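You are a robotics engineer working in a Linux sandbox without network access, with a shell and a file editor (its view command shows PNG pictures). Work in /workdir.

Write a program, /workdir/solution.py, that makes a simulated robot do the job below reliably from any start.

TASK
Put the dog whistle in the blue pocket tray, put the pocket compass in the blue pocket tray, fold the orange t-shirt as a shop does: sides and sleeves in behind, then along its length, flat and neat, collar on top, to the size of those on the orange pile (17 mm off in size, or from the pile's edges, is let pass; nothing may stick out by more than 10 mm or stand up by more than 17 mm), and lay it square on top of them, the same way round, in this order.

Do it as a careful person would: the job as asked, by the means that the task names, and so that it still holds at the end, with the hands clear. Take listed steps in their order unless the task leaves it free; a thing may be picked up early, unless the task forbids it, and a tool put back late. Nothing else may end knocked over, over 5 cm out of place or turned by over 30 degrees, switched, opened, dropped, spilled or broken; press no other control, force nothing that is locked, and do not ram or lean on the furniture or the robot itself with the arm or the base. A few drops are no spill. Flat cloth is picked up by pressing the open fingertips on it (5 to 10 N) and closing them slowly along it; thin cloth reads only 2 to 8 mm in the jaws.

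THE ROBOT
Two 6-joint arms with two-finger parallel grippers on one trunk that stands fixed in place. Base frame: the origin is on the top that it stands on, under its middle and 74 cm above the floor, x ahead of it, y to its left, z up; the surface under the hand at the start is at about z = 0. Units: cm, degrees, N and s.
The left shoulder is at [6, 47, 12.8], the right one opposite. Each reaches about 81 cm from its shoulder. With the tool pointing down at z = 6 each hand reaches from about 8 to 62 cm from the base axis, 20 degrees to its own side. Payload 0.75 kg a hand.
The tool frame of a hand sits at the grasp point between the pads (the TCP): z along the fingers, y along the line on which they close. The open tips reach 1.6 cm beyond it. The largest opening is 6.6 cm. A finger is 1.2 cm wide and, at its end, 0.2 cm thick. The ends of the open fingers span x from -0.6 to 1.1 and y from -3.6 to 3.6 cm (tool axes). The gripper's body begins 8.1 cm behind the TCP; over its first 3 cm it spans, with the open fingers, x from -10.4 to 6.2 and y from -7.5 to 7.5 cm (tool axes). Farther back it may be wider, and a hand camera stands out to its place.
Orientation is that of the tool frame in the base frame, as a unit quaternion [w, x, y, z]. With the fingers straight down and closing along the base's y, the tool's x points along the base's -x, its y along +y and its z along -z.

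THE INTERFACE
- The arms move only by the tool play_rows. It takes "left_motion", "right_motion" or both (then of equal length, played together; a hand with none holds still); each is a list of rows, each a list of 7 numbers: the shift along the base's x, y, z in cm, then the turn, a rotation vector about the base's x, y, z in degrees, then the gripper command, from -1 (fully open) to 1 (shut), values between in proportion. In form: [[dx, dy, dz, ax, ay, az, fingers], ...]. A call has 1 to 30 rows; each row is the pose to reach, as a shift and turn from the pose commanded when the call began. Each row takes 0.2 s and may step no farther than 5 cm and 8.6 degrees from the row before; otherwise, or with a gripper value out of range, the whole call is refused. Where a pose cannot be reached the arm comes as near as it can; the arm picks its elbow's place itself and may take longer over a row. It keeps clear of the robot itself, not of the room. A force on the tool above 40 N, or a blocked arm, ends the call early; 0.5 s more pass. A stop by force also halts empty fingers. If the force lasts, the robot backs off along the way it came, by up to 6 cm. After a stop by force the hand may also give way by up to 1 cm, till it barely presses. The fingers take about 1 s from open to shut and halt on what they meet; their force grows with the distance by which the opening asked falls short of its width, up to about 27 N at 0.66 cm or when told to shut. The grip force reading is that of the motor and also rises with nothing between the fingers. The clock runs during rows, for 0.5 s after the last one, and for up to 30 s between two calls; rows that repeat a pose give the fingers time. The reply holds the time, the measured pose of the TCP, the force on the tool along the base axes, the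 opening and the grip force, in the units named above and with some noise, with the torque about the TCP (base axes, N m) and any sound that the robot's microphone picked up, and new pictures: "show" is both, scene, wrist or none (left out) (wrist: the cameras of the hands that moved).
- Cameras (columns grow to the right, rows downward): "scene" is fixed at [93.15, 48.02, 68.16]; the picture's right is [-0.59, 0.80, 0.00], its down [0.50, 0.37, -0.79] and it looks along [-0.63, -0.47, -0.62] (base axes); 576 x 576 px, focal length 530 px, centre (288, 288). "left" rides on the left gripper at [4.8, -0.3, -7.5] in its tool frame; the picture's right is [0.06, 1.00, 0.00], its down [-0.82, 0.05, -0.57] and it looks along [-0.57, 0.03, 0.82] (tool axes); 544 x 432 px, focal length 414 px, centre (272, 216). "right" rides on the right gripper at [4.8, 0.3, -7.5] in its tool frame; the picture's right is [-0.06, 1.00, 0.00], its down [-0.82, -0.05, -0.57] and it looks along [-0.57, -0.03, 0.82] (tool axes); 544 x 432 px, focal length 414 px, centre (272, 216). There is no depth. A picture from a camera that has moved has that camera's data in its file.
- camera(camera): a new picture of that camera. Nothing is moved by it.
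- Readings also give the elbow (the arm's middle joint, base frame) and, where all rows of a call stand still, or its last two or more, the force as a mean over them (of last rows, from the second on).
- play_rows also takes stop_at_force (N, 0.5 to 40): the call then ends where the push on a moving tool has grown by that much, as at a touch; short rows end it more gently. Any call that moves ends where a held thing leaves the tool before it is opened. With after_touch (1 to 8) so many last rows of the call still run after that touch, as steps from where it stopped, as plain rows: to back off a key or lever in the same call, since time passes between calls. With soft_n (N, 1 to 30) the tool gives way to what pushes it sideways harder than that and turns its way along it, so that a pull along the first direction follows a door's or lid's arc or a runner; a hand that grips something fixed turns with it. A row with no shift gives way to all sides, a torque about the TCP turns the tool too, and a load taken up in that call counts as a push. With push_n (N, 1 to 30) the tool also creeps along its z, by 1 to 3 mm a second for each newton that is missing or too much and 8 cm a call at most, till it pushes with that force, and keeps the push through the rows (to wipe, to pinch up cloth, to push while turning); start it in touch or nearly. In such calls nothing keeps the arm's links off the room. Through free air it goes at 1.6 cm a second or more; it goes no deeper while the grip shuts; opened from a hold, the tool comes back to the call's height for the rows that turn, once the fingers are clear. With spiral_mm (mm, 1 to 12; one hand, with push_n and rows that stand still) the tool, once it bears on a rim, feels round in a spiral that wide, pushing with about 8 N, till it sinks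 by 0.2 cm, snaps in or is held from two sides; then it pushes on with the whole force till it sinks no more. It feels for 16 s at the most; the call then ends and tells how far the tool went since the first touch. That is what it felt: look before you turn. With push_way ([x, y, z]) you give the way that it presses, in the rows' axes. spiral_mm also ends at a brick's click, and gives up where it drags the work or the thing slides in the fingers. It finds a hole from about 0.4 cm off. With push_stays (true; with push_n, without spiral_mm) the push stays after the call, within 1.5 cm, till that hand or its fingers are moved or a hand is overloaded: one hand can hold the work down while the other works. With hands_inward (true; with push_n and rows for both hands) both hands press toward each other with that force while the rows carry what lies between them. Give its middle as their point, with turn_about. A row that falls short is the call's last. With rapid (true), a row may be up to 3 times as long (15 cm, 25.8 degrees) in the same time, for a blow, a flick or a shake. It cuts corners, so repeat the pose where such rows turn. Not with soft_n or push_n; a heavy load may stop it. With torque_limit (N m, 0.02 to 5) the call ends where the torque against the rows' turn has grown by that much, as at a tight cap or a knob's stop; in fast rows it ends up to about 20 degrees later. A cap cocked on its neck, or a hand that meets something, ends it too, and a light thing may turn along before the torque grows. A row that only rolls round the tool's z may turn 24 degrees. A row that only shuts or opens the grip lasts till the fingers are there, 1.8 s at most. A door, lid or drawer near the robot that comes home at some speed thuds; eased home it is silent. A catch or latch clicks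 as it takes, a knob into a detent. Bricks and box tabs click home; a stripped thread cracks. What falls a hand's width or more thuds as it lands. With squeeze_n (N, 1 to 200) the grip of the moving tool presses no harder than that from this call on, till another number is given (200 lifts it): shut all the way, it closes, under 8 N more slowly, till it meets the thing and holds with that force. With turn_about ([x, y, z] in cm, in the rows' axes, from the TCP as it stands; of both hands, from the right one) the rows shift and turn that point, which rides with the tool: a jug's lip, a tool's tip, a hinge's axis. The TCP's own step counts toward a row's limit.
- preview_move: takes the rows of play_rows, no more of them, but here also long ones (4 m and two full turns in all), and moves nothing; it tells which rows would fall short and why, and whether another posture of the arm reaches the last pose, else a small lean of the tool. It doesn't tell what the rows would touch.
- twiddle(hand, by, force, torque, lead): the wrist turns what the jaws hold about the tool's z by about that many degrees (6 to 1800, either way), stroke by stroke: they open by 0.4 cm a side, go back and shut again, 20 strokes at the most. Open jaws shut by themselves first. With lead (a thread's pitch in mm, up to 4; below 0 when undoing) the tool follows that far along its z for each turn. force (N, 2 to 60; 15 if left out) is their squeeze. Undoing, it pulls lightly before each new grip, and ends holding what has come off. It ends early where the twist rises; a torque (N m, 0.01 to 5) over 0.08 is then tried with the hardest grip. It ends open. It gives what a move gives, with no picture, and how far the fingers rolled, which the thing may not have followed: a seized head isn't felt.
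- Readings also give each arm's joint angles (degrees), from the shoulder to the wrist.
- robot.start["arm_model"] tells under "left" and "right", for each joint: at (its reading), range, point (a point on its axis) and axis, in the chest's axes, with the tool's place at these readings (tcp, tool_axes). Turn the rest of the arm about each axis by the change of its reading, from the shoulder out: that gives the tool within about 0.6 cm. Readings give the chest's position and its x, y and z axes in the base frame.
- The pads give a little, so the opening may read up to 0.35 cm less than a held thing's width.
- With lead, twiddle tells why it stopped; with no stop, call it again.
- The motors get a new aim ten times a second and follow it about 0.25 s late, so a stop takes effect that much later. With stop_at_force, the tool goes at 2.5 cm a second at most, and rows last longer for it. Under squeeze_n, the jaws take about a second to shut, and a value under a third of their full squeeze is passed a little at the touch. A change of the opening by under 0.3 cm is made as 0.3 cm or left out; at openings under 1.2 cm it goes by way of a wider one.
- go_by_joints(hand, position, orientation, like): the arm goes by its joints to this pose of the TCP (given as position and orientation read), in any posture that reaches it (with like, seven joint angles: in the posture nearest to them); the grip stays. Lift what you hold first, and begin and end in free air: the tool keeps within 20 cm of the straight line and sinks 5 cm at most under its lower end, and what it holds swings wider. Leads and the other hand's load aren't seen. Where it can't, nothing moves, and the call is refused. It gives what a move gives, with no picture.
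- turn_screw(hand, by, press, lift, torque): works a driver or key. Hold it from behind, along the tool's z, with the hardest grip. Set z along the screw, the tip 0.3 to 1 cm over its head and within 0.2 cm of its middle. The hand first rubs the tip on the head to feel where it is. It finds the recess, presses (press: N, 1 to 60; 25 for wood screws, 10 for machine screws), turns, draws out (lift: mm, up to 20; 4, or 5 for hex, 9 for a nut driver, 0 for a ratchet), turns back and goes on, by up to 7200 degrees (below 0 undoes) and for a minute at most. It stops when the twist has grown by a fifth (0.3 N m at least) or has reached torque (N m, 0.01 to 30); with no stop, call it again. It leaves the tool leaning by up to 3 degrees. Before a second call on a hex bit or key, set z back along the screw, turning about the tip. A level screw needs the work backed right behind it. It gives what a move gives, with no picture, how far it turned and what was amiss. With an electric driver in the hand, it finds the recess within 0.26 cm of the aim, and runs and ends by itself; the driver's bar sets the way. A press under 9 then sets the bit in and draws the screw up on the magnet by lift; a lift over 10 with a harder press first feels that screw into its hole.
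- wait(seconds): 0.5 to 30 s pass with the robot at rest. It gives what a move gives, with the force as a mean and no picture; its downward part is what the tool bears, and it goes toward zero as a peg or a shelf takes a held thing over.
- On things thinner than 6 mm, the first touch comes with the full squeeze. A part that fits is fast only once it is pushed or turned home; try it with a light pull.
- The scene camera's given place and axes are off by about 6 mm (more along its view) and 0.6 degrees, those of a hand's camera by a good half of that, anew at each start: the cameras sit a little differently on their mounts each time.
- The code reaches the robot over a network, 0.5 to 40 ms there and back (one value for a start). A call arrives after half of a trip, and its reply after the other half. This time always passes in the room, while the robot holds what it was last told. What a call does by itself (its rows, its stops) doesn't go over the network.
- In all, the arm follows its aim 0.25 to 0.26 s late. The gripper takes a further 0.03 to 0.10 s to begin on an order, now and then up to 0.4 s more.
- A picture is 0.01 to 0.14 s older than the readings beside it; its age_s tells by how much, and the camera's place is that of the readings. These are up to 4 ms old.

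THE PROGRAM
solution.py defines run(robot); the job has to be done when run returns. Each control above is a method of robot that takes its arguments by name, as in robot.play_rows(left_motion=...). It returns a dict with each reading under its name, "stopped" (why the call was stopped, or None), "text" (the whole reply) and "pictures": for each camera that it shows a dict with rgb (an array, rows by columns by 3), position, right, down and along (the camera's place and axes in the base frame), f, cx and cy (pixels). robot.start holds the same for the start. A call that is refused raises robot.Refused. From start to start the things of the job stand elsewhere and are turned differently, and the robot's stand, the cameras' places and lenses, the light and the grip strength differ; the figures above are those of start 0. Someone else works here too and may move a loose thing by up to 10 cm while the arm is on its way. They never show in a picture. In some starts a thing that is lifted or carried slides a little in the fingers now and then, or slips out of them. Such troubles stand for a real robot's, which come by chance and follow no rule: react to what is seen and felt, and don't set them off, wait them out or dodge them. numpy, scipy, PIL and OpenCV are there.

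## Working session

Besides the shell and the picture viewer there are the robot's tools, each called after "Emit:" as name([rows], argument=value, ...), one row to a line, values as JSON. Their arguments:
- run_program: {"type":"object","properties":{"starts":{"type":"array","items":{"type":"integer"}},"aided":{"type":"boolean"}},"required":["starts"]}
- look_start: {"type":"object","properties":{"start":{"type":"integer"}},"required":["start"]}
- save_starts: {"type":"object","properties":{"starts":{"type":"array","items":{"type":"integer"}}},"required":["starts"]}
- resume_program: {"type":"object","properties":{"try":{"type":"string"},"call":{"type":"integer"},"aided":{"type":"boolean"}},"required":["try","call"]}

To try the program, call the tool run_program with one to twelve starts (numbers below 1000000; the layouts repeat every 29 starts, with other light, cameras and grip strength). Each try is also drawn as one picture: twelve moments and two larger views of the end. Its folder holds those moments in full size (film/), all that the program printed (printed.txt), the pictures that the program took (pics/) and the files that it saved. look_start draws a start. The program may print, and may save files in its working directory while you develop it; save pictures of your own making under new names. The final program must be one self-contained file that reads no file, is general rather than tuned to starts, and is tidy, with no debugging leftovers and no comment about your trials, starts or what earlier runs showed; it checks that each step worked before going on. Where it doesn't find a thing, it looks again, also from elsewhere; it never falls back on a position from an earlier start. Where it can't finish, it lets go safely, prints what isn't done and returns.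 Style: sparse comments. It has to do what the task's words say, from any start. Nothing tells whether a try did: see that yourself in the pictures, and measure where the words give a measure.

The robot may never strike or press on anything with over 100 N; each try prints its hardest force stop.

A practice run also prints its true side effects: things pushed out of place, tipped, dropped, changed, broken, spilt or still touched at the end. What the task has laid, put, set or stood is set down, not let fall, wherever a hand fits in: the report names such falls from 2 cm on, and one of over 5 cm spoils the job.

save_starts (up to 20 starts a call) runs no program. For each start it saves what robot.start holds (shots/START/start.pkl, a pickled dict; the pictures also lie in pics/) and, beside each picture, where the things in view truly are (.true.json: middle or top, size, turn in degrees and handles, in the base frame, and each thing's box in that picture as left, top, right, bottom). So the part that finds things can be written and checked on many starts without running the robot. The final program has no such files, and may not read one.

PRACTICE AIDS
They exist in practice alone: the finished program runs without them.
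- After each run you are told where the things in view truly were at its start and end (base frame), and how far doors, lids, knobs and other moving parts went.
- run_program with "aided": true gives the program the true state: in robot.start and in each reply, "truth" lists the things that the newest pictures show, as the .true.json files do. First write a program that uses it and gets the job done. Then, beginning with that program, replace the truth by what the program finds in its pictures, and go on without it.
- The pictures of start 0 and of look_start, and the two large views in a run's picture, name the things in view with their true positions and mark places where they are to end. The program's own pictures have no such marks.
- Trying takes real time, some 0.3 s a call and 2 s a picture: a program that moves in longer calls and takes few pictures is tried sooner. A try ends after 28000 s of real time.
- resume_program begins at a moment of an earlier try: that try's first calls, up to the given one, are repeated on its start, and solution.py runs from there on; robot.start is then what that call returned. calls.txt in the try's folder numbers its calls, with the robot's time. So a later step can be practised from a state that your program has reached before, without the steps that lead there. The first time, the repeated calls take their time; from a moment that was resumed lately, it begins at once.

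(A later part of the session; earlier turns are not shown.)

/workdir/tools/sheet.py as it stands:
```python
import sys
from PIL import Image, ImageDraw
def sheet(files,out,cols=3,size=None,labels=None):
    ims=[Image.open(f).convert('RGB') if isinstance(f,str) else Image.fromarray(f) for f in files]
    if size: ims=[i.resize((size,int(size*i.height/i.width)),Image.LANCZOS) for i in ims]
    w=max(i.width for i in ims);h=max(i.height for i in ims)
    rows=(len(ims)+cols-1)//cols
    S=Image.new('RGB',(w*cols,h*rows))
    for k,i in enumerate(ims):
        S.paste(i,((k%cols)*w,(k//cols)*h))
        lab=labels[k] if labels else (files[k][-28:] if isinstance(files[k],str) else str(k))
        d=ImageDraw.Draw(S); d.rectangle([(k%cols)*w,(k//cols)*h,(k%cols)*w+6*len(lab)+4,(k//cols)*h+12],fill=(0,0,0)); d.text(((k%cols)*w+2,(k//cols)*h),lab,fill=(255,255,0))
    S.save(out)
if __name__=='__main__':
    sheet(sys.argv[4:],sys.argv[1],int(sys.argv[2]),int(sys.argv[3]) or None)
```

```bash
cd /workdir; mkdir -p dev; cat > dev/base.py <<'E'
import time, pickle
import numpy as np
import cv2
from scipy.spatial.transform import Rotation as Rot

HANDS = ("left", "right")
BASE = {"left": np.array([6.0, 47.0]), "right": np.array([6.0, -47.0])}


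def quat_to_rot(q):
    return Rot.from_quat([q[1], q[2], q[3], q[0]])


def tool(yaw=0.0, lean=0.0, toward=0.0):
    """Fingers down, camera on the side opposite to `yaw`; the tips lean by `lean` in the direction `toward`."""
    down = Rot.from_euler("z", yaw, degrees=True) * Rot.from_euler("y", 180, degrees=True)
    a = np.radians(toward)
    return Rot.from_rotvec(np.radians(lean) * np.array([np.sin(a), -np.cos(a), 0.0])) * down


def grip_for(width):
    return float(np.clip(1 - 2 * width / 6.6, -1, 1))


class Arms:
    def __init__(self, robot):
        self.robot = robot
        self.last = robot.start
        self.grip = {h: -1.0 for h in HANDS}
        self.n = 0

    def pos(self, h):
        return np.array(self.last[h + "_position"], float)

    def rot(self, h):
        return quat_to_rot(self.last[h + "_orientation"])

    def play(self, rows, **kw):
        t=time.time()
        self.last = self.robot.play_rows(**{h + "_motion": [[float(v) for v in r] for r in m] for h, m in rows.items()}, **kw)
        for h, m in rows.items():
            self.grip[h] = m[-1][6]
        self.n += 1
        if self.last["stopped"]: print("STOP", self.last["stopped"])
        self.dt=time.time()-t
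        return self.last

    def move(self, goals, step=4.0, turn=8.0, hold=0, **kw):
        """goals: hand -> (position or None, rotation or None, grip or None)."""
        plan, n = {}, 1
        for h, (p, r, g) in goals.items():
            d = np.zeros(3) if p is None else np.asarray(p, float) - self.pos(h)
            v = np.zeros(3) if r is None else (r * self.rot(h).inv()).as_rotvec(degrees=True)
            plan[h] = (d, v, self.grip[h], self.grip[h] if g is None else g)
            n = max(n, int(np.ceil(np.linalg.norm(d) / step)), int(np.ceil(np.linalg.norm(v) / turn)))
        done = 0
        while done < n:
            k = min(30 - hold, n - done)
            rows = {h: [[*(d * i / n), *(v * i / n), g0 + (g1 - g0) * (done + i) / n] for i in range(1, k + 1)] for h, (d, v, g0, g1) in plan.items()}
            done += k
            if done == n:
                for m in rows.values():
                    m += [m[-1]] * hold
            if self.play(rows, **kw)["stopped"]:
                break
        return self.last

    def say(self, tag, *hands):
        for h in hands or HANDS:
            L=self.last
            print(f"{tag} t={L['clock']} dt={self.dt:.1f} {h} p={L[h+'_position']} F={L[h+'_force']} w={L[h+'_grip_width']} gf={L[h+'_grip_force']} j={L[h+'_joint angles']}")

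    def look(self, cam):
        r = self.robot.camera(camera=cam)
        self.seen = r
        return r["pictures"][cam]
E
cat > dev/e1.py <<'E'

def run(robot):
    A = Arms(robot)
    import os
    print(os.getcwd(), os.listdir('.'), os.path.exists('/workdir/dev'))
    T = {t['name']: t for t in robot.start['truth']} if isinstance(robot.start.get('truth'), list) else robot.start.get('truth')
    print(T)
    A.move({'left': ([36, 33, 22], tool(0, 25, 180), None), 'right': ([18, -27, 22], tool(0, 25, 180), None)})
    A.say('view')
    t=time.time()
    A.look('left'); print('pic',time.time()-t); print(A.seen.keys()); print(A.seen.get('truth'))
    A.look('right')
    A.move({'left': ([36, 33, 12], tool(0, 25, 180), None), 'right': ([20, -27, 14], tool(0, 25, 180), None)})
    A.look('left'); A.look('right')
    A.move({'left': ([36, 26, 12], tool(0), -0.3), 'right': ([30, -20, 25], tool(0), None)})
    A.say('above','left')
    A.look('left')
    A.move({'left': ([36, 26, 3], tool(0), None)})
    A.say('low','left')
    A.play({'left': [[0,0,-0.5*i,0,0,0,-0.3] for i in range(1,7)]}, stop_at_force=6)
    A.say('touch','left'); print(A.last['text'])
    A.play({'left': [[0,0,0,0,0,0,-0.3+1.3*i/10] for i in range(1,11)]}, push_n=6)
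    A.say('pinch','left'); print(A.last['text'])
    A.look('left')
    for z in (15,30,45,55):
        A.move({'left': ([36, 26, z], tool(0), None)})
        A.say('lift','left')
        A.look('scene'); print([t for t in A.seen['truth'] if t['name']=='orange t-shirt'])
    print(A.last['text'])
    A.move({'left': ([36, 10, 35], tool(0), None)})
    A.move({'left': ([36, 40, 8], tool(0), None)})
    A.say('drag','left')
    A.look('scene')
    A.move({'left': (None, None, -1)},hold=3)
    A.move({'left': ([30, 40, 30], tool(0), None)})
    A.look('scene')
E
cat dev/base.py dev/e1.py > solution.py
```

```text
(no output)
```

Emit:
run_program(starts=[0], aided=true)

```text
start 0: the program ran to its end; ended at 24 s after 26 calls; force stops 0; side effects: none; picture: runs/003_start0/film.png
truly, at the start (base frame, cm): dog whistle middle [50.6, -10.0, 0.9], turned -24.0 degrees; blue pocket tray top [51.2, -25.1, 0.4], turned 71.0 degrees; pocket compass middle [43.4, 0.5, 0.9], turned -152.0 degrees; orange t-shirt middle [43.9, 33.8, 2.2], its own corners (two of the hem, then the upper outer ends) [[48.2, 31.9, 0.1], [44.6, 35.2, 2.2], [52.4, 27.4, 0.3], [46.9, 41.3, 0.1]], the middle of its top edge [34.1, 25.8, 0.4], 24% lying open; folded orange t-shirt middle [24.2, -27.4, 3.1], turned 77.0 degrees; folded orange t-shirt middle [23.3, -27.3, 1.0], turned 75.0 degrees; pocket tray middle [51.2, -25.1, 1.4], turned 71.0 degrees
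truly, at the end (base frame, cm): dog whistle middle [50.6, -10.0, 0.9], turned -24.0 degrees; blue pocket tray top [51.2, -25.1, 0.4], turned 71.0 degrees; pocket compass middle [43.4, 0.5, 0.9], turned -152.0 degrees; orange t-shirt middle [33.0, 30.1, 2.5], its own corners (two of the hem, then the upper outer ends) [[34.8, 28.9, 0.6], [35.9, 25.5, 0.2], [41.2, 27.5, 3.2], [32.3, 19.7, 4.2]], the middle of its top edge [36.2, 42.8, 4.4], 23% lying open; folded orange t-shirt middle [24.2, -27.4, 3.1], turned 77.0 degrees; folded orange t-shirt middle [23.3, -27.3, 1.0], turned 75.0 degrees; pocket tray middle [51.2, -25.1, 1.4], turned 71.0 degrees
p_z': 13.2, 'own_corners': [[43.5, 30.4, 0.1], [39.9, 33.3, 2.7], [48.2, 26.2, 0.3], [42.6, 39.7, 0.1]], 'lies_open': 0.21, 'neck': [34.2, 23.8, 10.6]}]
lift t=14.8 dt=32.2 left p=[36.34, 25.93, 31.43] F=[-11.8, 6.9, -10.7] w=0.33 gf=26.6 j=[34.8, 3.5, 0.0, 69.0, 0.1, 105.9, 35.0]
[{'name': 'orange t-shirt', 'centre': [35.3, 27.8, 12.3], 'corners': [[43.3, 29.4, 2.1], [34.7, 38.5, 1.7], [27.2, 28.5, 4.9], [41.4, 21.7, 11.9]], 'top_z': 31.6, 'own_corners': [[38.2, 28.5, 0.2], [33.6, 28.4, 0.9], [41.4, 21.7, 11.9], [32.2, 22.2, 4.3]], 'lies_open': 0.15, 'neck': [35.8, 23.6, 29.9]}]
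lift t=15.9 dt=17.2 left p=[36.19, 25.95, 38.6] F=[-11.9, 9.9, -17.0] w=0.33 gf=26.9 j=[34.8, 12.7, 0.0, 40.9, 0.2, 125.6, 35.0]
[{'name': 'orange t-shirt', 'centre': [33.4, 25.8, 18.2], 'corners': [[42.0, 24.9, 18.7], [32.3, 33.7, 4.4], [24.4, 25.8, 11.3], [34.0, 19.8, 15.5]], 'top_z': 38.7, 'own_corners': [[34.7, 29.9, 0.4], [34.1, 25.0, 0.2], [41.5, 24.3, 18.7], [35.0, 20.0, 11.8]], 'lies_open': 0.11, 'neck': [36.2, 23.8, 37.3]}]
lift t=16.8 dt=9.7 left p=[36.2, 25.93, 38.63] F=[-12.5, 9.0, -16.1] w=0.33 gf=27.0 j=[34.8, 12.8, 0.0, 40.7, 0.3, 125.7, 35.0]
[{'name': 'orange t-shirt', 'centre': [33.4, 26.1, 18.2], 'corners': [[42.1, 25.0, 18.7], [33.6, 34.2, 4.4], [24.3, 27.4, 11.3], [34.6, 20.1, 17.6]], 'top_z': 38.7, 'own_corners': [[34.9, 29.5, 0.4], [34.0, 25.3, 0.2], [41.6, 24.4, 18.7], [34.3, 20.3, 11.7]], 'lies_open': 0.11, 'neck': [36.1, 23.7, 37.2]}]
clock: 16.8
left_position: [36.2, 25.93, 38.63]
left_orientation: [0.005, -0.001, 1.0, -0.005]
left_force: [-12.5, 9.0, -16.1]
left_wrist_torque: [-0.09, -0.23, -0.03]
left_grip_width: 0.33
left_grip_force: 27.0
left_joint angles: [34.8, 12.8, 0.0, 40.7, 0.3, 125.7, 35.0]
left_elbow: [16.21, 39.91, 40.69]
left hand out of reach, approached as far as the arm can: row 1 (row 1: joint 5 at its end (1 is at the shoulder); short by 3.3 cm and 0.0 degrees)
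right_position: [29.82, -20.06, 24.32]
right_orientation: [-0.004, 0.0, 1.0, -0.005]
right_force: [0.6, 1.5, 1.0]
right_wrist_torque: [-0.14, 0.02, -0.02]
right_grip_width: 6.6
right_grip_force: 0.0
right_joint angles: [48.5, 0.7, 0.0, 86.4, 0.0, 93.8, 48.5]
right_elbow: [10.19, -42.29, 42.71]
left joints allow a turn about the tool's z of: [210.0, -140.0]
chest position: [-0.0, -0.0, 12.8]
chest axes: [[1.0, 0.0, 0.0], [0.0, 1.0, 0.0], [0.0, 0.0, 1.0]]
drag t=20.1 dt=43.1 left p=[35.56, 39.83, 8.58] F=[-0.4, -2.0, 4.5] w=0.33 gf=26.6 j=[13.5, -3.6, 0.0, 122.6, 0.3, 60.6, 13.5]
```

```bash
cd /workdir; ls runs/003_start0 runs/003_start0/pics runs/003_start0/film; cut -c1-420 runs/003_start0/printed.txt | head -70; cat runs/003_start0/calls.txt | cut -c1-150
```

```text
runs/003_start0:
calls.txt
film
film.png
pics
printed.txt
solution.py

runs/003_start0/film:
00_0s.png
01_5s.png
02_12s.png
03_12s.png
04_13s.png
05_15s.png
06_16s.png
07_17s.png
08_20s.png
09_20s.png
10_24s.png
11_24s.png

runs/003_start0/pics:
000_left.json
000_left.png
000_right.json
000_right.png
000_scene.json
000_scene.png
002_left.json
002_left.png
003_right.json
003_right.png
005_left.json
005_left.png
006_right.json
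006_right.png
009_left.json
009_left.png
014_left.json
014_left.png
016_scene.json
016_scene.png
018_scene.json
018_scene.png
020_scene.json
020_scene.png
022_scene.json
022_scene.png
025_scene.json
025_scene.png
028_scene.json
028_scene.png
/workdir/runs/003_start0 ['.link', 'solution.py', 'printed.txt', 'pics'] True
{'dog whistle': {'name': 'dog whistle', 'centre': [50.6, -10.0, 0.9], 'size': [5.2, 2.0, 1.8], 'yaw': -24.0, 'tilt': 0, 'foot_top_z': [0.0, 1.8]}, 'blue pocket tray': {'name': 'blue pocket tray', 'top': [51.2, -25.1, 0.4], 'size': [14.4, 9.4], 'yaw': 71.0}, 'pocket compass': {'name': 'pocket compass', 'centre': [43.4, 0.5, 0.9], 'size': [4.6, 4.6, 1.8], 'yaw': -152.0, 'tilt': 0, 'foot_top_z': [0.0, 1.8]}, 'orange t-s
view t=2.1 dt=2.9 left p=[35.77, 33.02, 22.34] F=[-11.3, 2.3, -5.0] w=6.6 gf=0.1 j=[20.0, 8.8, 0.0, 83.2, 9.2, 110.7, 21.6]
view t=2.1 dt=2.9 right p=[18.19, -26.89, 22.41] F=[7.8, 8.2, 2.5] w=6.6 gf=0.0 j=[44.3, -13.6, 0.0, 108.9, 17.6, 102.0, 45.8]
pic 1.6601178646087646
dict_keys(['stopped', 'text', 'taken', 'truth', 'pictures'])
[{'name': 'dog whistle', 'centre': [50.6, -10.0, 0.9], 'size': [5.2, 2.0, 1.8], 'yaw': -24.0, 'tilt': 0, 'foot_top_z': [0.0, 1.8]}, {'name': 'blue pocket tray', 'top': [51.2, -25.1, 0.4], 'size': [14.4, 9.4], 'yaw': 71.0}, {'name': 'pocket compass', 'centre': [43.4, 0.5, 0.9], 'size': [4.6, 4.6, 1.8], 'yaw': -152.0, 'tilt': 0, 'foot_top_z': [0.0, 1.8]}, {'name': 'orange t-shirt', 'centre': [43.9, 33.8, 2.2], 'corners
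above t=5.0 dt=3.9 left p=[36.05, 26.05, 10.72] F=[10.9, -7.9, 0.4] w=4.33 gf=0.1 j=[34.6, 6.9, 0.0, 105.1, 0.5, 70.1, 34.1]
low t=6.0 dt=3.8 left p=[36.01, 26.14, 4.25] F=[2.6, 0.2, 5.4] w=4.33 gf=0.1 j=[35.1, 10.3, 0.0, 114.3, -0.7, 53.5, 35.3]
STOP stopped in row 6 (left hand): the force on the tool changed by as much as was asked; the commanded pose now lies on the row's line, as far along as the tool got
touch t=7.9 dt=31.1 left p=[36.19, 25.85, 2.12] F=[-0.9, 1.3, 2.9] w=4.33 gf=0.0 j=[35.4, 12.8, 0.0, 115.8, -0.9, 48.8, 35.6]
clock: 7.9
left_position: [36.19, 25.85, 2.12]
left_orientation: [0.023, 0.003, 1.0, -0.009]
left_force: [-0.9, 1.3, 2.9]
left_wrist_torque: [-0.06, -0.26, -0.05]
left_grip_width: 4.33
left_grip_force: 0.0
left_joint angles: [35.4, 12.8, 0.0, 115.8, -0.9, 48.8, 35.6]
left_elbow: [16.1, 39.8, 40.7]
right_position: [29.82, -20.08, 24.31]
right_orientation: [-0.004, 0.0, 1.0, -0.006]
right_force: [-0.7, -0.7, -1.4]
right_wrist_torque: [0.08, 0.04, 0.0]
right_grip_width: 6.6
right_grip_force: 0.0
right_joint angles: [48.5, 0.7, 0.0, 86.4, -0.1, 93.8, 48.5]
right_elbow: [10.19, -42.29, 42.71]
left joints allow a turn about the tool's z of: [210.0, -140.0]
chest position: [-0.0, -0.0, 12.8]
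chest axes: [[1.0, 0.0, 0.0001], [0.0, 1.0, 0.0001], [-0.0001, -0.0001, 1.0]]
stopped in row 6 (left hand): the force on the tool changed by as much as was asked; the commanded pose now lies on the row's line, as far along as the tool got
pinch t=11.7 dt=78.4 left p=[36.47, 25.65, 2.04] F=[-2.1, 1.2, 11.1] w=0.33 gf=26.8 j=[35.4, 12.9, 0.0, 115.8, -1.0, 47.6, 35.5]
clock: 11.7
left_position: [36.47, 25.65, 2.04]
left_orientation: [0.031, 0.005, 0.999, -0.013]
left_force: [-2.1, 1.2, 11.1]
left_mean force: [-1.47, 1.01, 9.72]
left_wrist_torque: [0.01, 0.07, -0.03]
left_grip_width: 0.33
left_grip_force: 26.8
left_joint angles: [35.4, 12.9, 0.0, 115.8, -1.0, 47.6, 35.5]
left_elbow: [16.2, 39.8, 40.69]
right_position: [29.82, -20.07, 24.32]
right_orientation: [-0.004, 0.0, 1.0, -0.006]
right_force: [-0.2, -0.6, -0.3]
right_mean force: [-0.14, -1.03, -0.49]
right_wrist_torque: [0.08, 0.03, -0.01]
right_grip_width: 6.6
right_grip_force: 0.1
right_joint angles: [48.6, 0.7, 0.0, 86.4, -0.1, 93.8, 48.5]
right_elbow: [10.19, -42.29, 42.71]
left joints allow a turn about the tool's z of: [210.0, -140.0]
chest position: [-0.0, -0.0, 12.8]
chest axes: [[1.0, 0.0, 0.0001], [0.0, 1.0, 0.0001], [-0.0001, -0.0001, 1.0]]
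lift t=13.1 dt=27.5 left p=[35.58, 26.16, 12.72] F=[0.4, -1.3, -6.6] w=0.33 gf=27.2 j=[35.2, 5.3, 0.0, 103.1, -0.1, 74.4, 35.3]
[{'name': 'orange t-shirt', 'centre': [40.4, 32.0, 3.8], 'corners': [[45.8, 43.0, 3.2], [41.8, 45.8, 2.5], [31.2, 29.5, 10.6], [44.3, 20.6, 3.3]], 'top_z': 13.2, 'own_corners': [[43.5, 30.4, 0.1], [39.9, 33.3, 2.7], [48.2, 26.2, 0.3], [42.6, 39.7, 0.1]], 'lies_open': 0.21, 'neck': [34.2, 23.8, 10.6]}]
lift t=14.8 dt=32.2 left p=[36.34, 25.93, 31.43] F=[-11.8, 6.9, -10.7] w=0.33 gf=26.6 j=[34.8, 3.5, 0.0, 69.0, 0.1, 105.9, 35.0]
[{'name': 'orange t-shirt', 'centre': [35.3, 27.8, 12.3], 'corners': [[43.3, 29.4, 2.1], [34.7, 38.5, 1.7], [27.2, 28.5, 4.9], [41.4, 21.7, 11.9]], 'top_z': 31.6, 'own_corners': [[38.2, 28.5, 0.2], [33.6, 28.4, 0.9], [41.4, 21.7, 11.9], [32.2, 22.2, 4.3]], 'lies_open': 0.15, 'neck': [35.8, 23.6, 29.9]}]
lift t=15.9 dt=17.2 left p=[36.19, 25.95, 38.6] F=[-11.9, 9.9, -17.0] w=0.33 gf=26.9 j=[34.8, 12.7, 0.0, 40.9, 0.2, 125.6, 35.0]
[{'name': 'orange t-shirt', 'centre': [33.4, 25.8, 18.2], 'corners': [[42.0, 24.9, 18.7], [32.3, 33.7, 4.4], [24.4, 25.8, 11.3], [34.0, 19.8, 15.5]], 'top_z': 38.7, 'own_corners': [[34.7, 29.9, 0.4], [34.1, 25.0, 0.2], [41.5, 24.3, 18.7], [35.0, 20.0, 11.8]], 'lies_open': 0.11, 'neck': [36.2, 23.8, 37.3]}]
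lift t=16.8 dt=9.7 left p=[36.2, 25.93, 38.63] F=[-12.5, 9.0, -16.1] w=0.33 gf=27.0 j=[34.8, 12.8, 0.0, 40.7, 0.3, 125.7, 35.0]
[{'name': 'orange t-shirt', 'centre': [33.4, 26.1, 18.2], 'corners': [[42.1, 25.0, 18.7], [33.6, 34.2, 4.4], [24.3, 27.4, 11.3], [34.6, 20.1, 17.6]], 'top_z': 38.7, 'own_corners': [[34.9, 29.5, 0.4], [34.0, 25.3, 0.2], [41.6, 24.4, 18.7], [34.3, 20.3, 11.7]], 'lies_open': 0.11, 'neck': [36.1, 23.7, 37.2]}]
clock: 16.8
left_position: [36.2, 25.93, 38.63]
left_orientation: [0.005, -0.001, 1.0, -0.005]
left_force: [-12.5, 9.0, -16.1]
left_wrist_torque: [-0.09, -0.23, -0.03]
left_grip_width: 0.33
left_grip_force: 27.0
1 2.1 s play_rows
2 2.1 s camera
3 2.2 s camera
4 3.4 s play_rows
5 3.4 s camera
6 3.5 s camera
7 5.0 s play_rows
8 5.1 s camera
9 6.0 s play_rows
10 7.9 s play_rows
11 11.7 s play_rows
12 11.7 s camera
13 13.1 s play_rows
14 13.1 s camera
15 14.8 s play_rows
16 14.8 s camera
17 15.9 s play_rows
18 16.0 s camera
19 16.8 s play_rows
20 16.8 s camera
21 17.8 s play_rows
22 20.1 s play_rows
23 20.1 s camera
24 22.3 s play_rows
25 24.0 s play_rows
26 24.1 s camera
```

View /workdir/runs/003_start0/film.png

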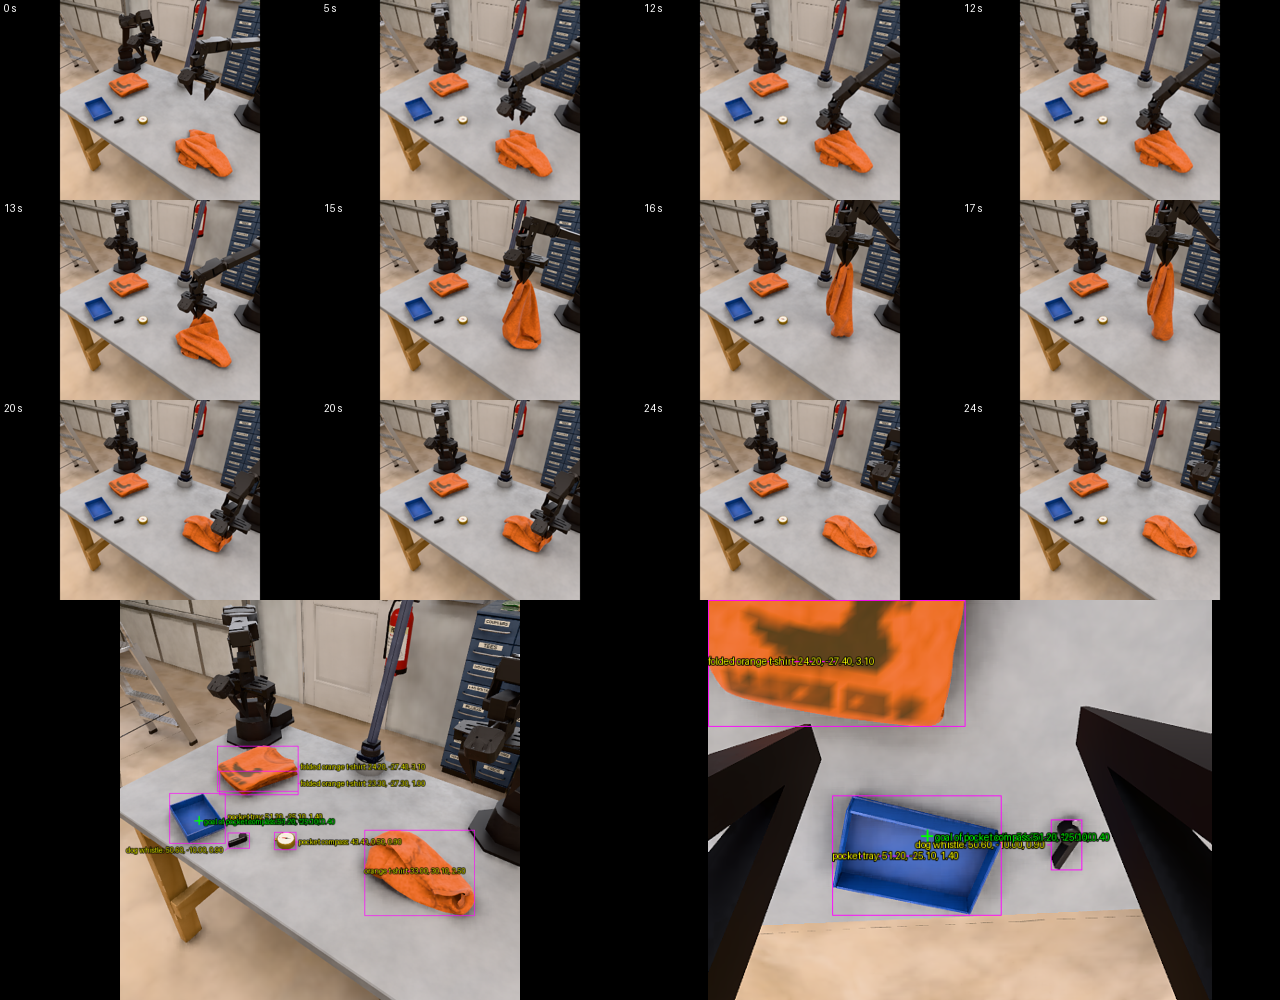

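```bash
cd /workdir; which gcc g++ cc clang tcc rustc go; pip list 2>/dev/null | head -40; R=runs/003_start0/pics; python3 tools/sheet.py view/a.png 3 0 $R/002_left.png $R/005_left.png $R/009_left.png $R/003_right.png $R/006_right.png $R/014_left.png; lscpu | grep -E "Model name|Flags" | cut -c1-200
```

```text
which: no gcc in (/usr/local/sbin:/usr/local/bin:/usr/sbin:/usr/bin:/sbin:/bin)
which: no g++ in (/usr/local/sbin:/usr/local/bin:/usr/sbin:/usr/bin:/sbin:/bin)
which: no cc in (/usr/local/sbin:/usr/local/bin:/usr/sbin:/usr/bin:/sbin:/bin)
which: no clang in (/usr/local/sbin:/usr/local/bin:/usr/sbin:/usr/bin:/sbin:/bin)
which: no tcc in (/usr/local/sbin:/usr/local/bin:/usr/sbin:/usr/bin:/sbin:/bin)
which: no rustc in (/usr/local/sbin:/usr/local/bin:/usr/sbin:/usr/bin:/sbin:/bin)
which: no go in (/usr/local/sbin:/usr/local/bin:/usr/sbin:/usr/bin:/sbin:/bin)
bash: lscpu: command not found
```

View /workdir/view/a.png

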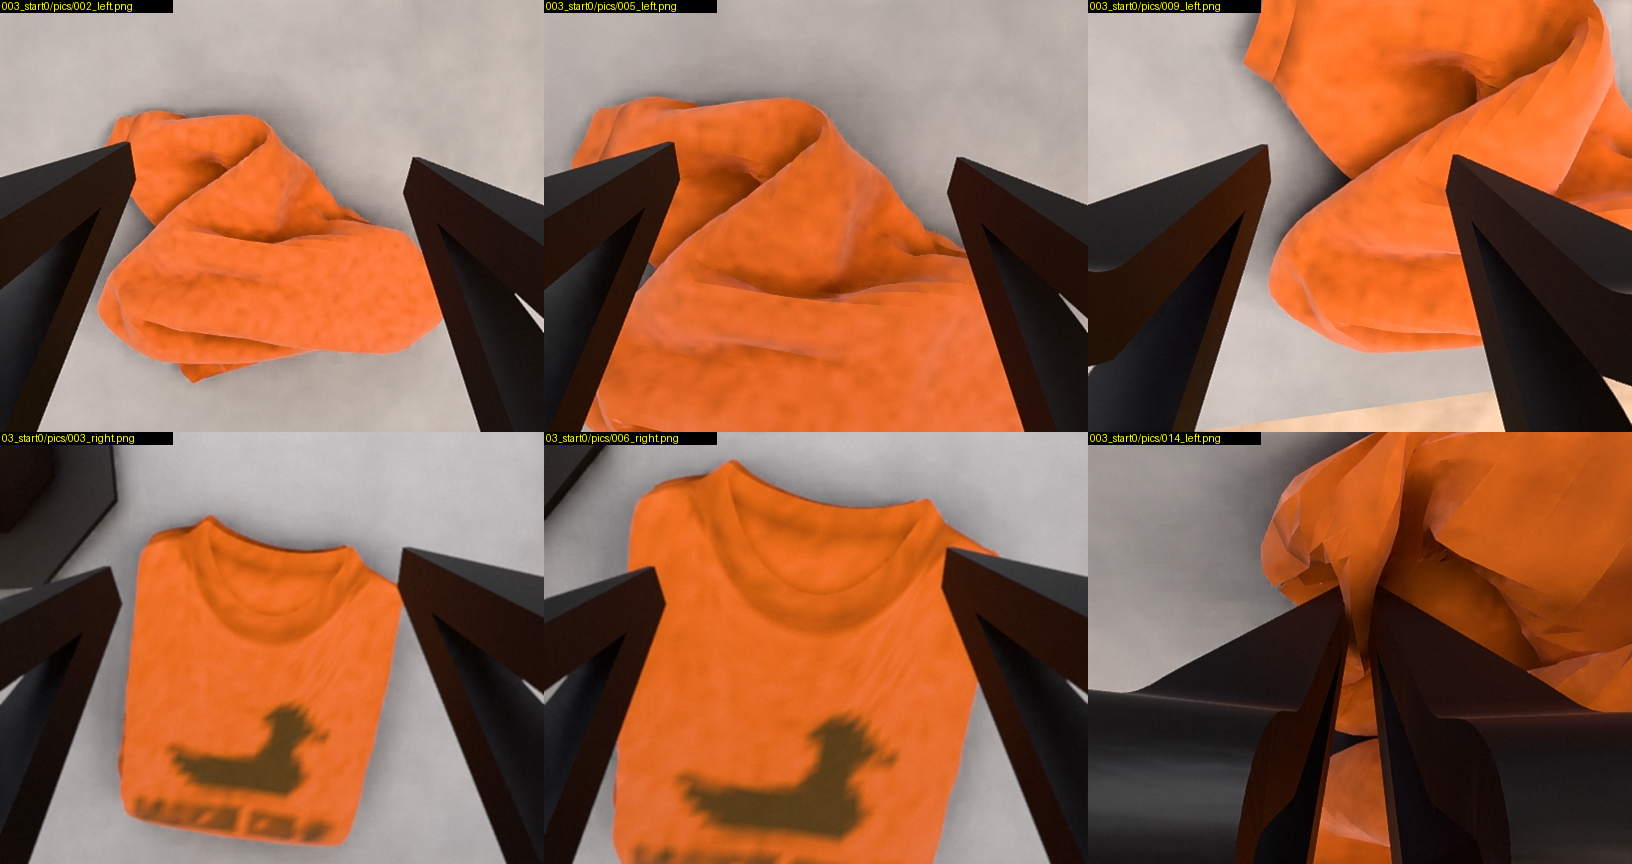

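```bash
cd /workdir
cat > dev/kin.py <<'E'
import numpy as np, pickle
from scipy.spatial.transform import Rotation as Rot
d=pickle.load(open('shots/0/start.pkl','rb'))
for h in ('left','right'):
    m=d['arm_model'][h]; P=np.array(m['point'])
    print(h,np.linalg.norm(P[3]-P[1]),np.linalg.norm(P[5]-P[3]),np.linalg.norm(np.array(m['tcp'])-P[5]))
    u=P[3]-P[1]; f=P[5]-P[3]
    print(' upper elev from vertical',np.degrees(np.arctan2(np.hypot(*u[:2]),u[2])),'j2',m['at'][1],' fore from vertical',np.degrees(np.arctan2(np.hypot(*f[:2]),f[2])),'j4',m['at'][3], 'j6',m['at'][5])
E
python3 dev/kin.py
cat > tools/camerr.py <<'E'
import json,pickle,numpy as np
from scipy.spatial.transform import Rotation as Rot
from scipy.optimize import least_squares
def proj(c,P):
    q=np.array(P)-c['position']; z=q@c['along']
    return np.array([c['cx']+c['f']*(q@c['right'])/z,c['cy']+c['f']*(q@c['down'])/z]).T
for s in range(0,29):
    d=pickle.load(open(f'shots/{s}/start.pkl','rb'))
    o=[]
    for cam in ('scene','left','right'):
        c=d['pictures'][cam]
        try: T=json.load(open(f'shots/{s}/pics/000_{cam}.true.json'))['things']
        except: continue
        for t in T:
            if t['name'] in('pocket compass','dog whistle') and 'box' in t:
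                b=t['box']; H,W=c['rgb'].shape[:2]
                if min(b)<=0 or b[2]>=W-1 or b[3]>=H-1: continue
                e=np.array([(b[0]+b[2])/2,(b[1]+b[3])/2])-proj(c,t['centre'])
                o.append(f"{cam[0]}:{np.degrees(e[0]/c['f']):.1f},{np.degrees(e[1]/c['f']):.1f}")
    print(s,d['pictures']['left']['f'],d['pictures']['right']['f'],' '.join(o))
E
python3 tools/camerr.py
```

```text
left 30.592853740702257 30.002333242599647 19.971064067795687
 upper elev from vertical 12.479917451754908 j2 1.26  fore from vertical 89.61805501321886 j4 88.35 j6 91.02
right 30.58737157717217 30.000221665847736 19.982051946684553
 upper elev from vertical 38.85347939934498 j2 27.62  fore from vertical 68.53102912507818 j4 40.93 j6 112.28
0 413.7 413.7 s:0.1,-0.0 s:-0.3,-0.1 r:-0.4,1.9 r:-1.1,2.0
1 413.7 413.7 s:-0.5,-1.0 s:-0.5,-1.1 r:-0.7,1.9 r:-0.8,1.9
2 413.7 413.7 s:-0.1,0.2 s:0.2,0.2 l:-1.8,-2.3 r:-2.0,-1.0 r:0.1,-4.3
3 413.7 413.7 s:0.9,-0.0 s:1.1,-0.0 r:-2.0,1.9 r:-0.1,-2.7
4 413.7 413.7 s:-0.1,-0.3 s:0.0,-0.2
5 413.7 413.7 s:-0.5,-0.4 s:-0.1,-0.4 l:1.5,0.3 r:-4.1,2.4 r:-4.9,2.2
6 413.7 413.7 s:-0.4,-0.4 s:-0.2,-0.4 r:-2.9,0.6 r:-3.1,0.7
7 413.7 413.7 s:-0.2,0.0 s:0.0,-0.1 r:-3.1,1.8
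8 413.7 413.7 s:-0.1,0.7 s:0.1,0.7 l:2.2,4.2 r:0.7,-0.9 r:-0.3,-2.0
9 413.7 413.7 s:0.9,-0.1 s:1.0,0.0 r:-0.4,-0.6
10 413.7 413.7 s:0.8,-0.7 s:0.8,-0.4 r:1.4,-3.5
11 413.7 413.7 s:-0.7,-0.3 s:-0.8,-0.1 r:-0.7,-2.0
12 413.7 413.7 s:-0.6,-0.1 s:-0.3,0.1 r:-2.9,1.3
13 413.7 413.7 s:-0.0,0.5 s:0.0,0.4 r:-1.2,-1.1
14 413.7 413.7 s:-0.4,-0.0 s:-0.4,-0.0
15 413.7 413.7 s:-0.0,0.2 s:-0.1,0.3 r:-2.4,-1.3
16 413.7 413.7 s:0.5,-0.2 s:0.5,-0.2 r:1.9,-0.0
17 413.7 413.7 s:-0.6,-0.2 s:-0.5,-0.0 l:-1.5,3.1
18 413.7 413.7 s:0.2,-0.9 s:0.5,-0.9 r:1.6,0.0
19 413.7 413.7 s:-0.1,0.3 s:-0.2,0.4 r:-0.9,1.0 r:-2.7,1.5
20 413.7 413.7 s:-0.4,0.0 s:-0.3,-0.1 l:0.3,1.7 r:-1.6,-0.6 r:-0.6,-4.9
21 413.7 413.7 s:0.2,-0.1 s:0.2,-0.0 l:4.1,1.9
22 413.7 413.7 s:-0.5,-0.8 s:-0.6,-0.7 l:3.9,1.4 l:1.2,-0.3 r:-3.3,1.1 r:-2.6,1.5
23 413.7 413.7 s:1.3,-0.2 s:0.8,-0.1
24 413.7 413.7 s:-0.2,0.2 s:-0.1,0.4 r:-0.5,2.9
25 413.7 413.7 s:-0.0,0.0 s:-0.1,0.1 l:2.7,2.7 r:-0.5,-0.4
26 413.7 413.7 s:0.4,-0.4 s:0.4,-0.3 l:-0.6,-4.2 r:-0.5,3.9 r:0.1,4.1
27 413.7 413.7 s:-0.2,0.7 s:-0.2,0.5 l:2.4,3.2 l:-0.7,0.9
28 413.7 413.7 s:-0.0,0.5 s:-0.1,0.5 r:1.1,-1.7 r:0.3,-0.4
```

```bash
cd /workdir; cat > dev/base.py <<'E'
import time, pickle, sys, os
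import numpy as np
import cv2
from scipy.spatial.transform import Rotation as Rot

HANDS = ("left", "right")
SHOULDER = {"left": np.array([6.0, 47.0, 12.8]), "right": np.array([6.0, -47.0, 12.8])}
UP = np.array([0.0, 0.0, 1.0])


def vec(*v):
    return np.array(v, float)


def unit(v):
    return np.asarray(v, float) / (np.linalg.norm(v) + 1e-12)


def heading(v):
    return float(np.degrees(np.arctan2(v[1], v[0])))


def along(deg):
    return vec(np.cos(np.radians(deg)), np.sin(np.radians(deg)))


def wrap(a, period=360.0):
    return (a + period / 2) % period - period / 2


def at(p, z):
    return vec(p[0], p[1], z)


def tool(yaw=0.0, lean=0.0, toward=None):
    """Fingers down, camera looking toward `yaw`; the tips lean by `lean` in the direction `toward`."""
    down = Rot.from_euler("z", yaw, degrees=True) * Rot.from_euler("y", 180, degrees=True)
    a = np.radians(yaw if toward is None else toward)
    return Rot.from_rotvec(np.radians(lean) * vec(np.sin(a), -np.cos(a), 0)) * down


def bearing(hand, p):
    return heading(np.asarray(p)[:2] - SHOULDER[hand][:2])


def radial(hand, p, lean=0.0, roll=0.0):
    b = bearing(hand, p)
    return tool(b + roll, lean, b)


def arm_angles(hand, p, r):
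    """Reach of the wrist and the shoulder, elbow and wrist bends for a pose."""
    z = r.apply(UP)
    w = np.asarray(p, float) - 20.0 * z - SHOULDER[hand]
    d = np.linalg.norm(w)
    e = unit(vec(w[0], w[1], 0))
    half = np.arccos(np.clip((30.6 ** 2 + d * d - 900) / (2 * 30.6 * d), -1, 1))
    upper = np.arctan2(w @ e, w[2]) - half
    fore = unit(w - 30.6 * (np.sin(upper) * e + np.cos(upper) * UP))
    j2 = np.degrees(upper) - 11.2
    return d, j2, np.degrees(np.arctan2(fore @ e, fore[2])) - j2, np.degrees(np.arccos(np.clip(fore @ z, -1, 1)))


def reachable(hand, p, r, slack=1.0):
    d, j2, j4, j6 = arm_angles(hand, p, r)
    return d < 60.6 - slack and -100 < j2 < 68 and j4 < 165 and j6 < 122


def least_lean(hand, p, roll=0.0, start=0.0, slack=1.5):
    for lean in np.arange(start, 130, 2.5):
        if reachable(hand, p, radial(hand, p, lean, roll), slack):
            return float(lean)
    return None


def grip_for(width):
    return float(np.clip(1 - 2 * width / 6.6, -1, 1))


class Arms:
    def __init__(self, robot):
        self.robot = robot
        self.last = robot.start
        self.grip = {h: 1.0 if self.last[h + "_grip_width"] < 1.5 else grip_for(self.last[h + "_grip_width"]) for h in HANDS}
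        self.aim = {h: (self.pos(h), self.rot(h)) for h in HANDS}
        self.dt = 0
        self.shots = []

    def pos(self, h):
        return np.array(self.last[h + "_position"], float)

    def rot(self, h):
        w, x, y, z = self.last[h + "_orientation"]
        return Rot.from_quat([x, y, z, w])

    def width(self, h):
        return self.last[h + "_grip_width"]

    def play(self, poses, **kw):
        """poses: hand -> list of (position, rotation, grip), one a row."""
        t = time.time()
        rows = {}
        for h, m in poses.items():
            p0, r0 = self.aim[h]
            rows[h + "_motion"] = [[float(v) for v in (*(p - p0), *(r * r0.inv()).as_rotvec(degrees=True), g)] for p, r, g in m]
        self.last = self.robot.play_rows(**rows, **kw)
        odd = self.last["stopped"] or "push_n" in kw or "out of reach" in self.last["text"]
        for h, m in poses.items():
            self.grip[h] = m[-1][2]
            self.aim[h] = (self.pos(h), self.rot(h) if "out of reach" in self.last["text"] else m[-1][1]) if odd else m[-1][:2]
        if self.last["stopped"]: print("STOP", self.last["stopped"][:200])
        for l in self.last["text"].split("\n"):
            if "out of reach" in l: print(l[:250])
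        self.dt += time.time() - t
        return self.last

    def move(self, *legs, step=4.8, turn=8.3, **kw):
        """legs: dicts of hand -> (position, rotation, grip), None keeping the last; "rows" sets a least row count."""
        hands = [h for h in HANDS if any(h in leg for leg in legs)]
        now = {h: (*self.aim[h], self.grip[h]) for h in hands}
        poses = {h: [] for h in hands}
        for leg in legs:
            goal = {h: [a if b is None else b for a, b in zip(now[h], leg.get(h, (None,) * 3))] for h in hands}
            span = {h: (np.asarray(goal[h][0], float) - now[h][0], (goal[h][1] * now[h][1].inv()).as_rotvec()) for h in hands}
            n = max([leg.get("rows", 1)] + [int(np.ceil(max(np.linalg.norm(d) / leg.get("step", step), np.degrees(np.linalg.norm(v)) / turn))) for d, v in span.values()])
            for h in hands:
                (p, r, g), (d, v) = now[h], span[h]
                poses[h] += [(p + d * t, Rot.from_rotvec(v * t) * r, g + (goal[h][2] - g) * t) for t in np.arange(1, n + 1) / n]
                now[h] = poses[h][-1]
        for i in range(0, len(poses[hands[0]]), 30):
            if self.play({h: m[i:i + 30] for h, m in poses.items()}, **kw)["stopped"]:
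                return False
        return True

    def say(self, tag, *hands):
        for h in hands or HANDS:
            L = self.last
            e = self.pos(h) - self.aim[h][0]
            print(f"{tag} t={L['clock']} real={self.dt:.0f} {h} p={L[h+'_position']} e={np.round(e,1)} F={L[h+'_force']} w={L[h+'_grip_width']} j={[round(v) for v in L[h+'_joint angles']]}", flush=True)

    def look(self, cam):
        self.seen = self.robot.camera(camera=cam)
        pic = self.seen["pictures"][cam]
        self.shots.append((cam, {k: v for k, v in self.last.items() if k not in ("pictures", "arm_model")}, pic, self.seen.get("truth")))
        pickle.dump(self.shots, open("shots.pkl", "wb"))
        return pic

    def shirt(self, cam="scene"):
        self.look(cam)
        t = [t for t in self.seen["truth"] if t["name"] == "orange t-shirt"][0]
        print("  shirt", {k: t[k] for k in ("own_corners", "neck", "lies_open", "top_z")}, flush=True)
        return np.array(t["own_corners"]), np.array(t["neck"]), np.array(t["centre"])
E
cat > dev/e2.py <<'E'

def pinch(A, h, p, yaw=None, lean=0, width=4.0, z0=5.0):
    r = radial(h, p, lean) if yaw is None else tool(yaw, lean, bearing(h, p))
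    A.move({h: (at(p, z0 + 5), r, grip_for(width))}, {h: (at(p, z0 - 1), r, None)})
    A.say('above', h)
    A.move({h: (at(p, 1.2), r, None), 'rows': 2})
    A.say('down', h)
    A.move({h: (None, None, None), 'rows': 2}, {h: (None, None, 1), 'rows': 4}, push_n=6)
    A.say('pinched', h)


def air_grab(A, h, p, lean=80, deeper=1.0):
    r = radial(h, p, lean)
    z = r.apply(UP)
    A.move({h: (p - 10 * z, r, -1)})
    A.look(h)
    A.move({h: (p + deeper * z, r, -1)}, {h: (None, None, 1), 'rows': 1})
    A.say('grab', h)


def run(robot):
    A = Arms(robot)
    print(time.time())
    oc, neck, c = A.shirt()
    mode = 0 if robot.start['pictures']['scene']['f'] < 540 else 1
    p = neck[:2] + 1.5 * unit(c[:2] - neck[:2])
    A.move({'right': (vec(25, -25, 25), radial('right', (25, -25), 55), None)})
    pinch(A, 'left', p)
    top = vec(35, 10, 55)
    A.move({'left': (at(p, 25), None, None)}, {'left': (top, radial('left', top, 60), None)})
    A.say('hang', 'left')
    oc, neck, c = A.shirt()
    A.look('right')
    k = int(np.argmin(np.linalg.norm(oc[:2] - SHOULDER['right'], axis=1)))
    if mode == 0:
        air_grab(A, 'right', oc[k] + vec(0, 0, 1.5), 60)
        A.shirt()
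        top = vec(35, 5, 50)
        away = vec(30, 35, 40)
        A.move({'left': (None, None, -1), 'rows': 3}, {'left': (away, radial('left', away, 55), None), 'right': (vec(35, 0, 20), None, None)}, {'right': (top, radial('right', top, 70), None)})
        A.say('hang2')
        oc, neck, c = A.shirt()
        A.move({'left': (vec(28, 35, 25), radial('left', away, 55), None)})
        A.look('left')
        oc, neck, c = A.shirt()
        air_grab(A, 'left', oc[1 - k], 70)
        A.shirt()
        L, R = vec(40, 22, 48), vec(40, -4, 48)
        A.move({'left': (L, radial('left', L, 60), None), 'right': (R, radial('right', R, 60), None)})
        A.say('spread')
        A.shirt()
    else:
        A.move({'left': (None, None, None), 'rows': 3})
        oc, neck, c = A.shirt()
        k = 2 + int(np.argmin(np.linalg.norm(oc[2:] - SHOULDER['right'], axis=1)))
        air_grab(A, 'right', oc[k], 70)
        A.shirt()
        L, R = vec(38, 18, 50), vec(38, -2, 48)
        A.move({'left': (L, radial('left', L, 60), None), 'right': (R, radial('right', R, 60), None)})
        A.say('spread')
        A.shirt()
    print(time.time())
E
cat dev/base.py dev/e2.py > solution.py
```

```text
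(no output)
```

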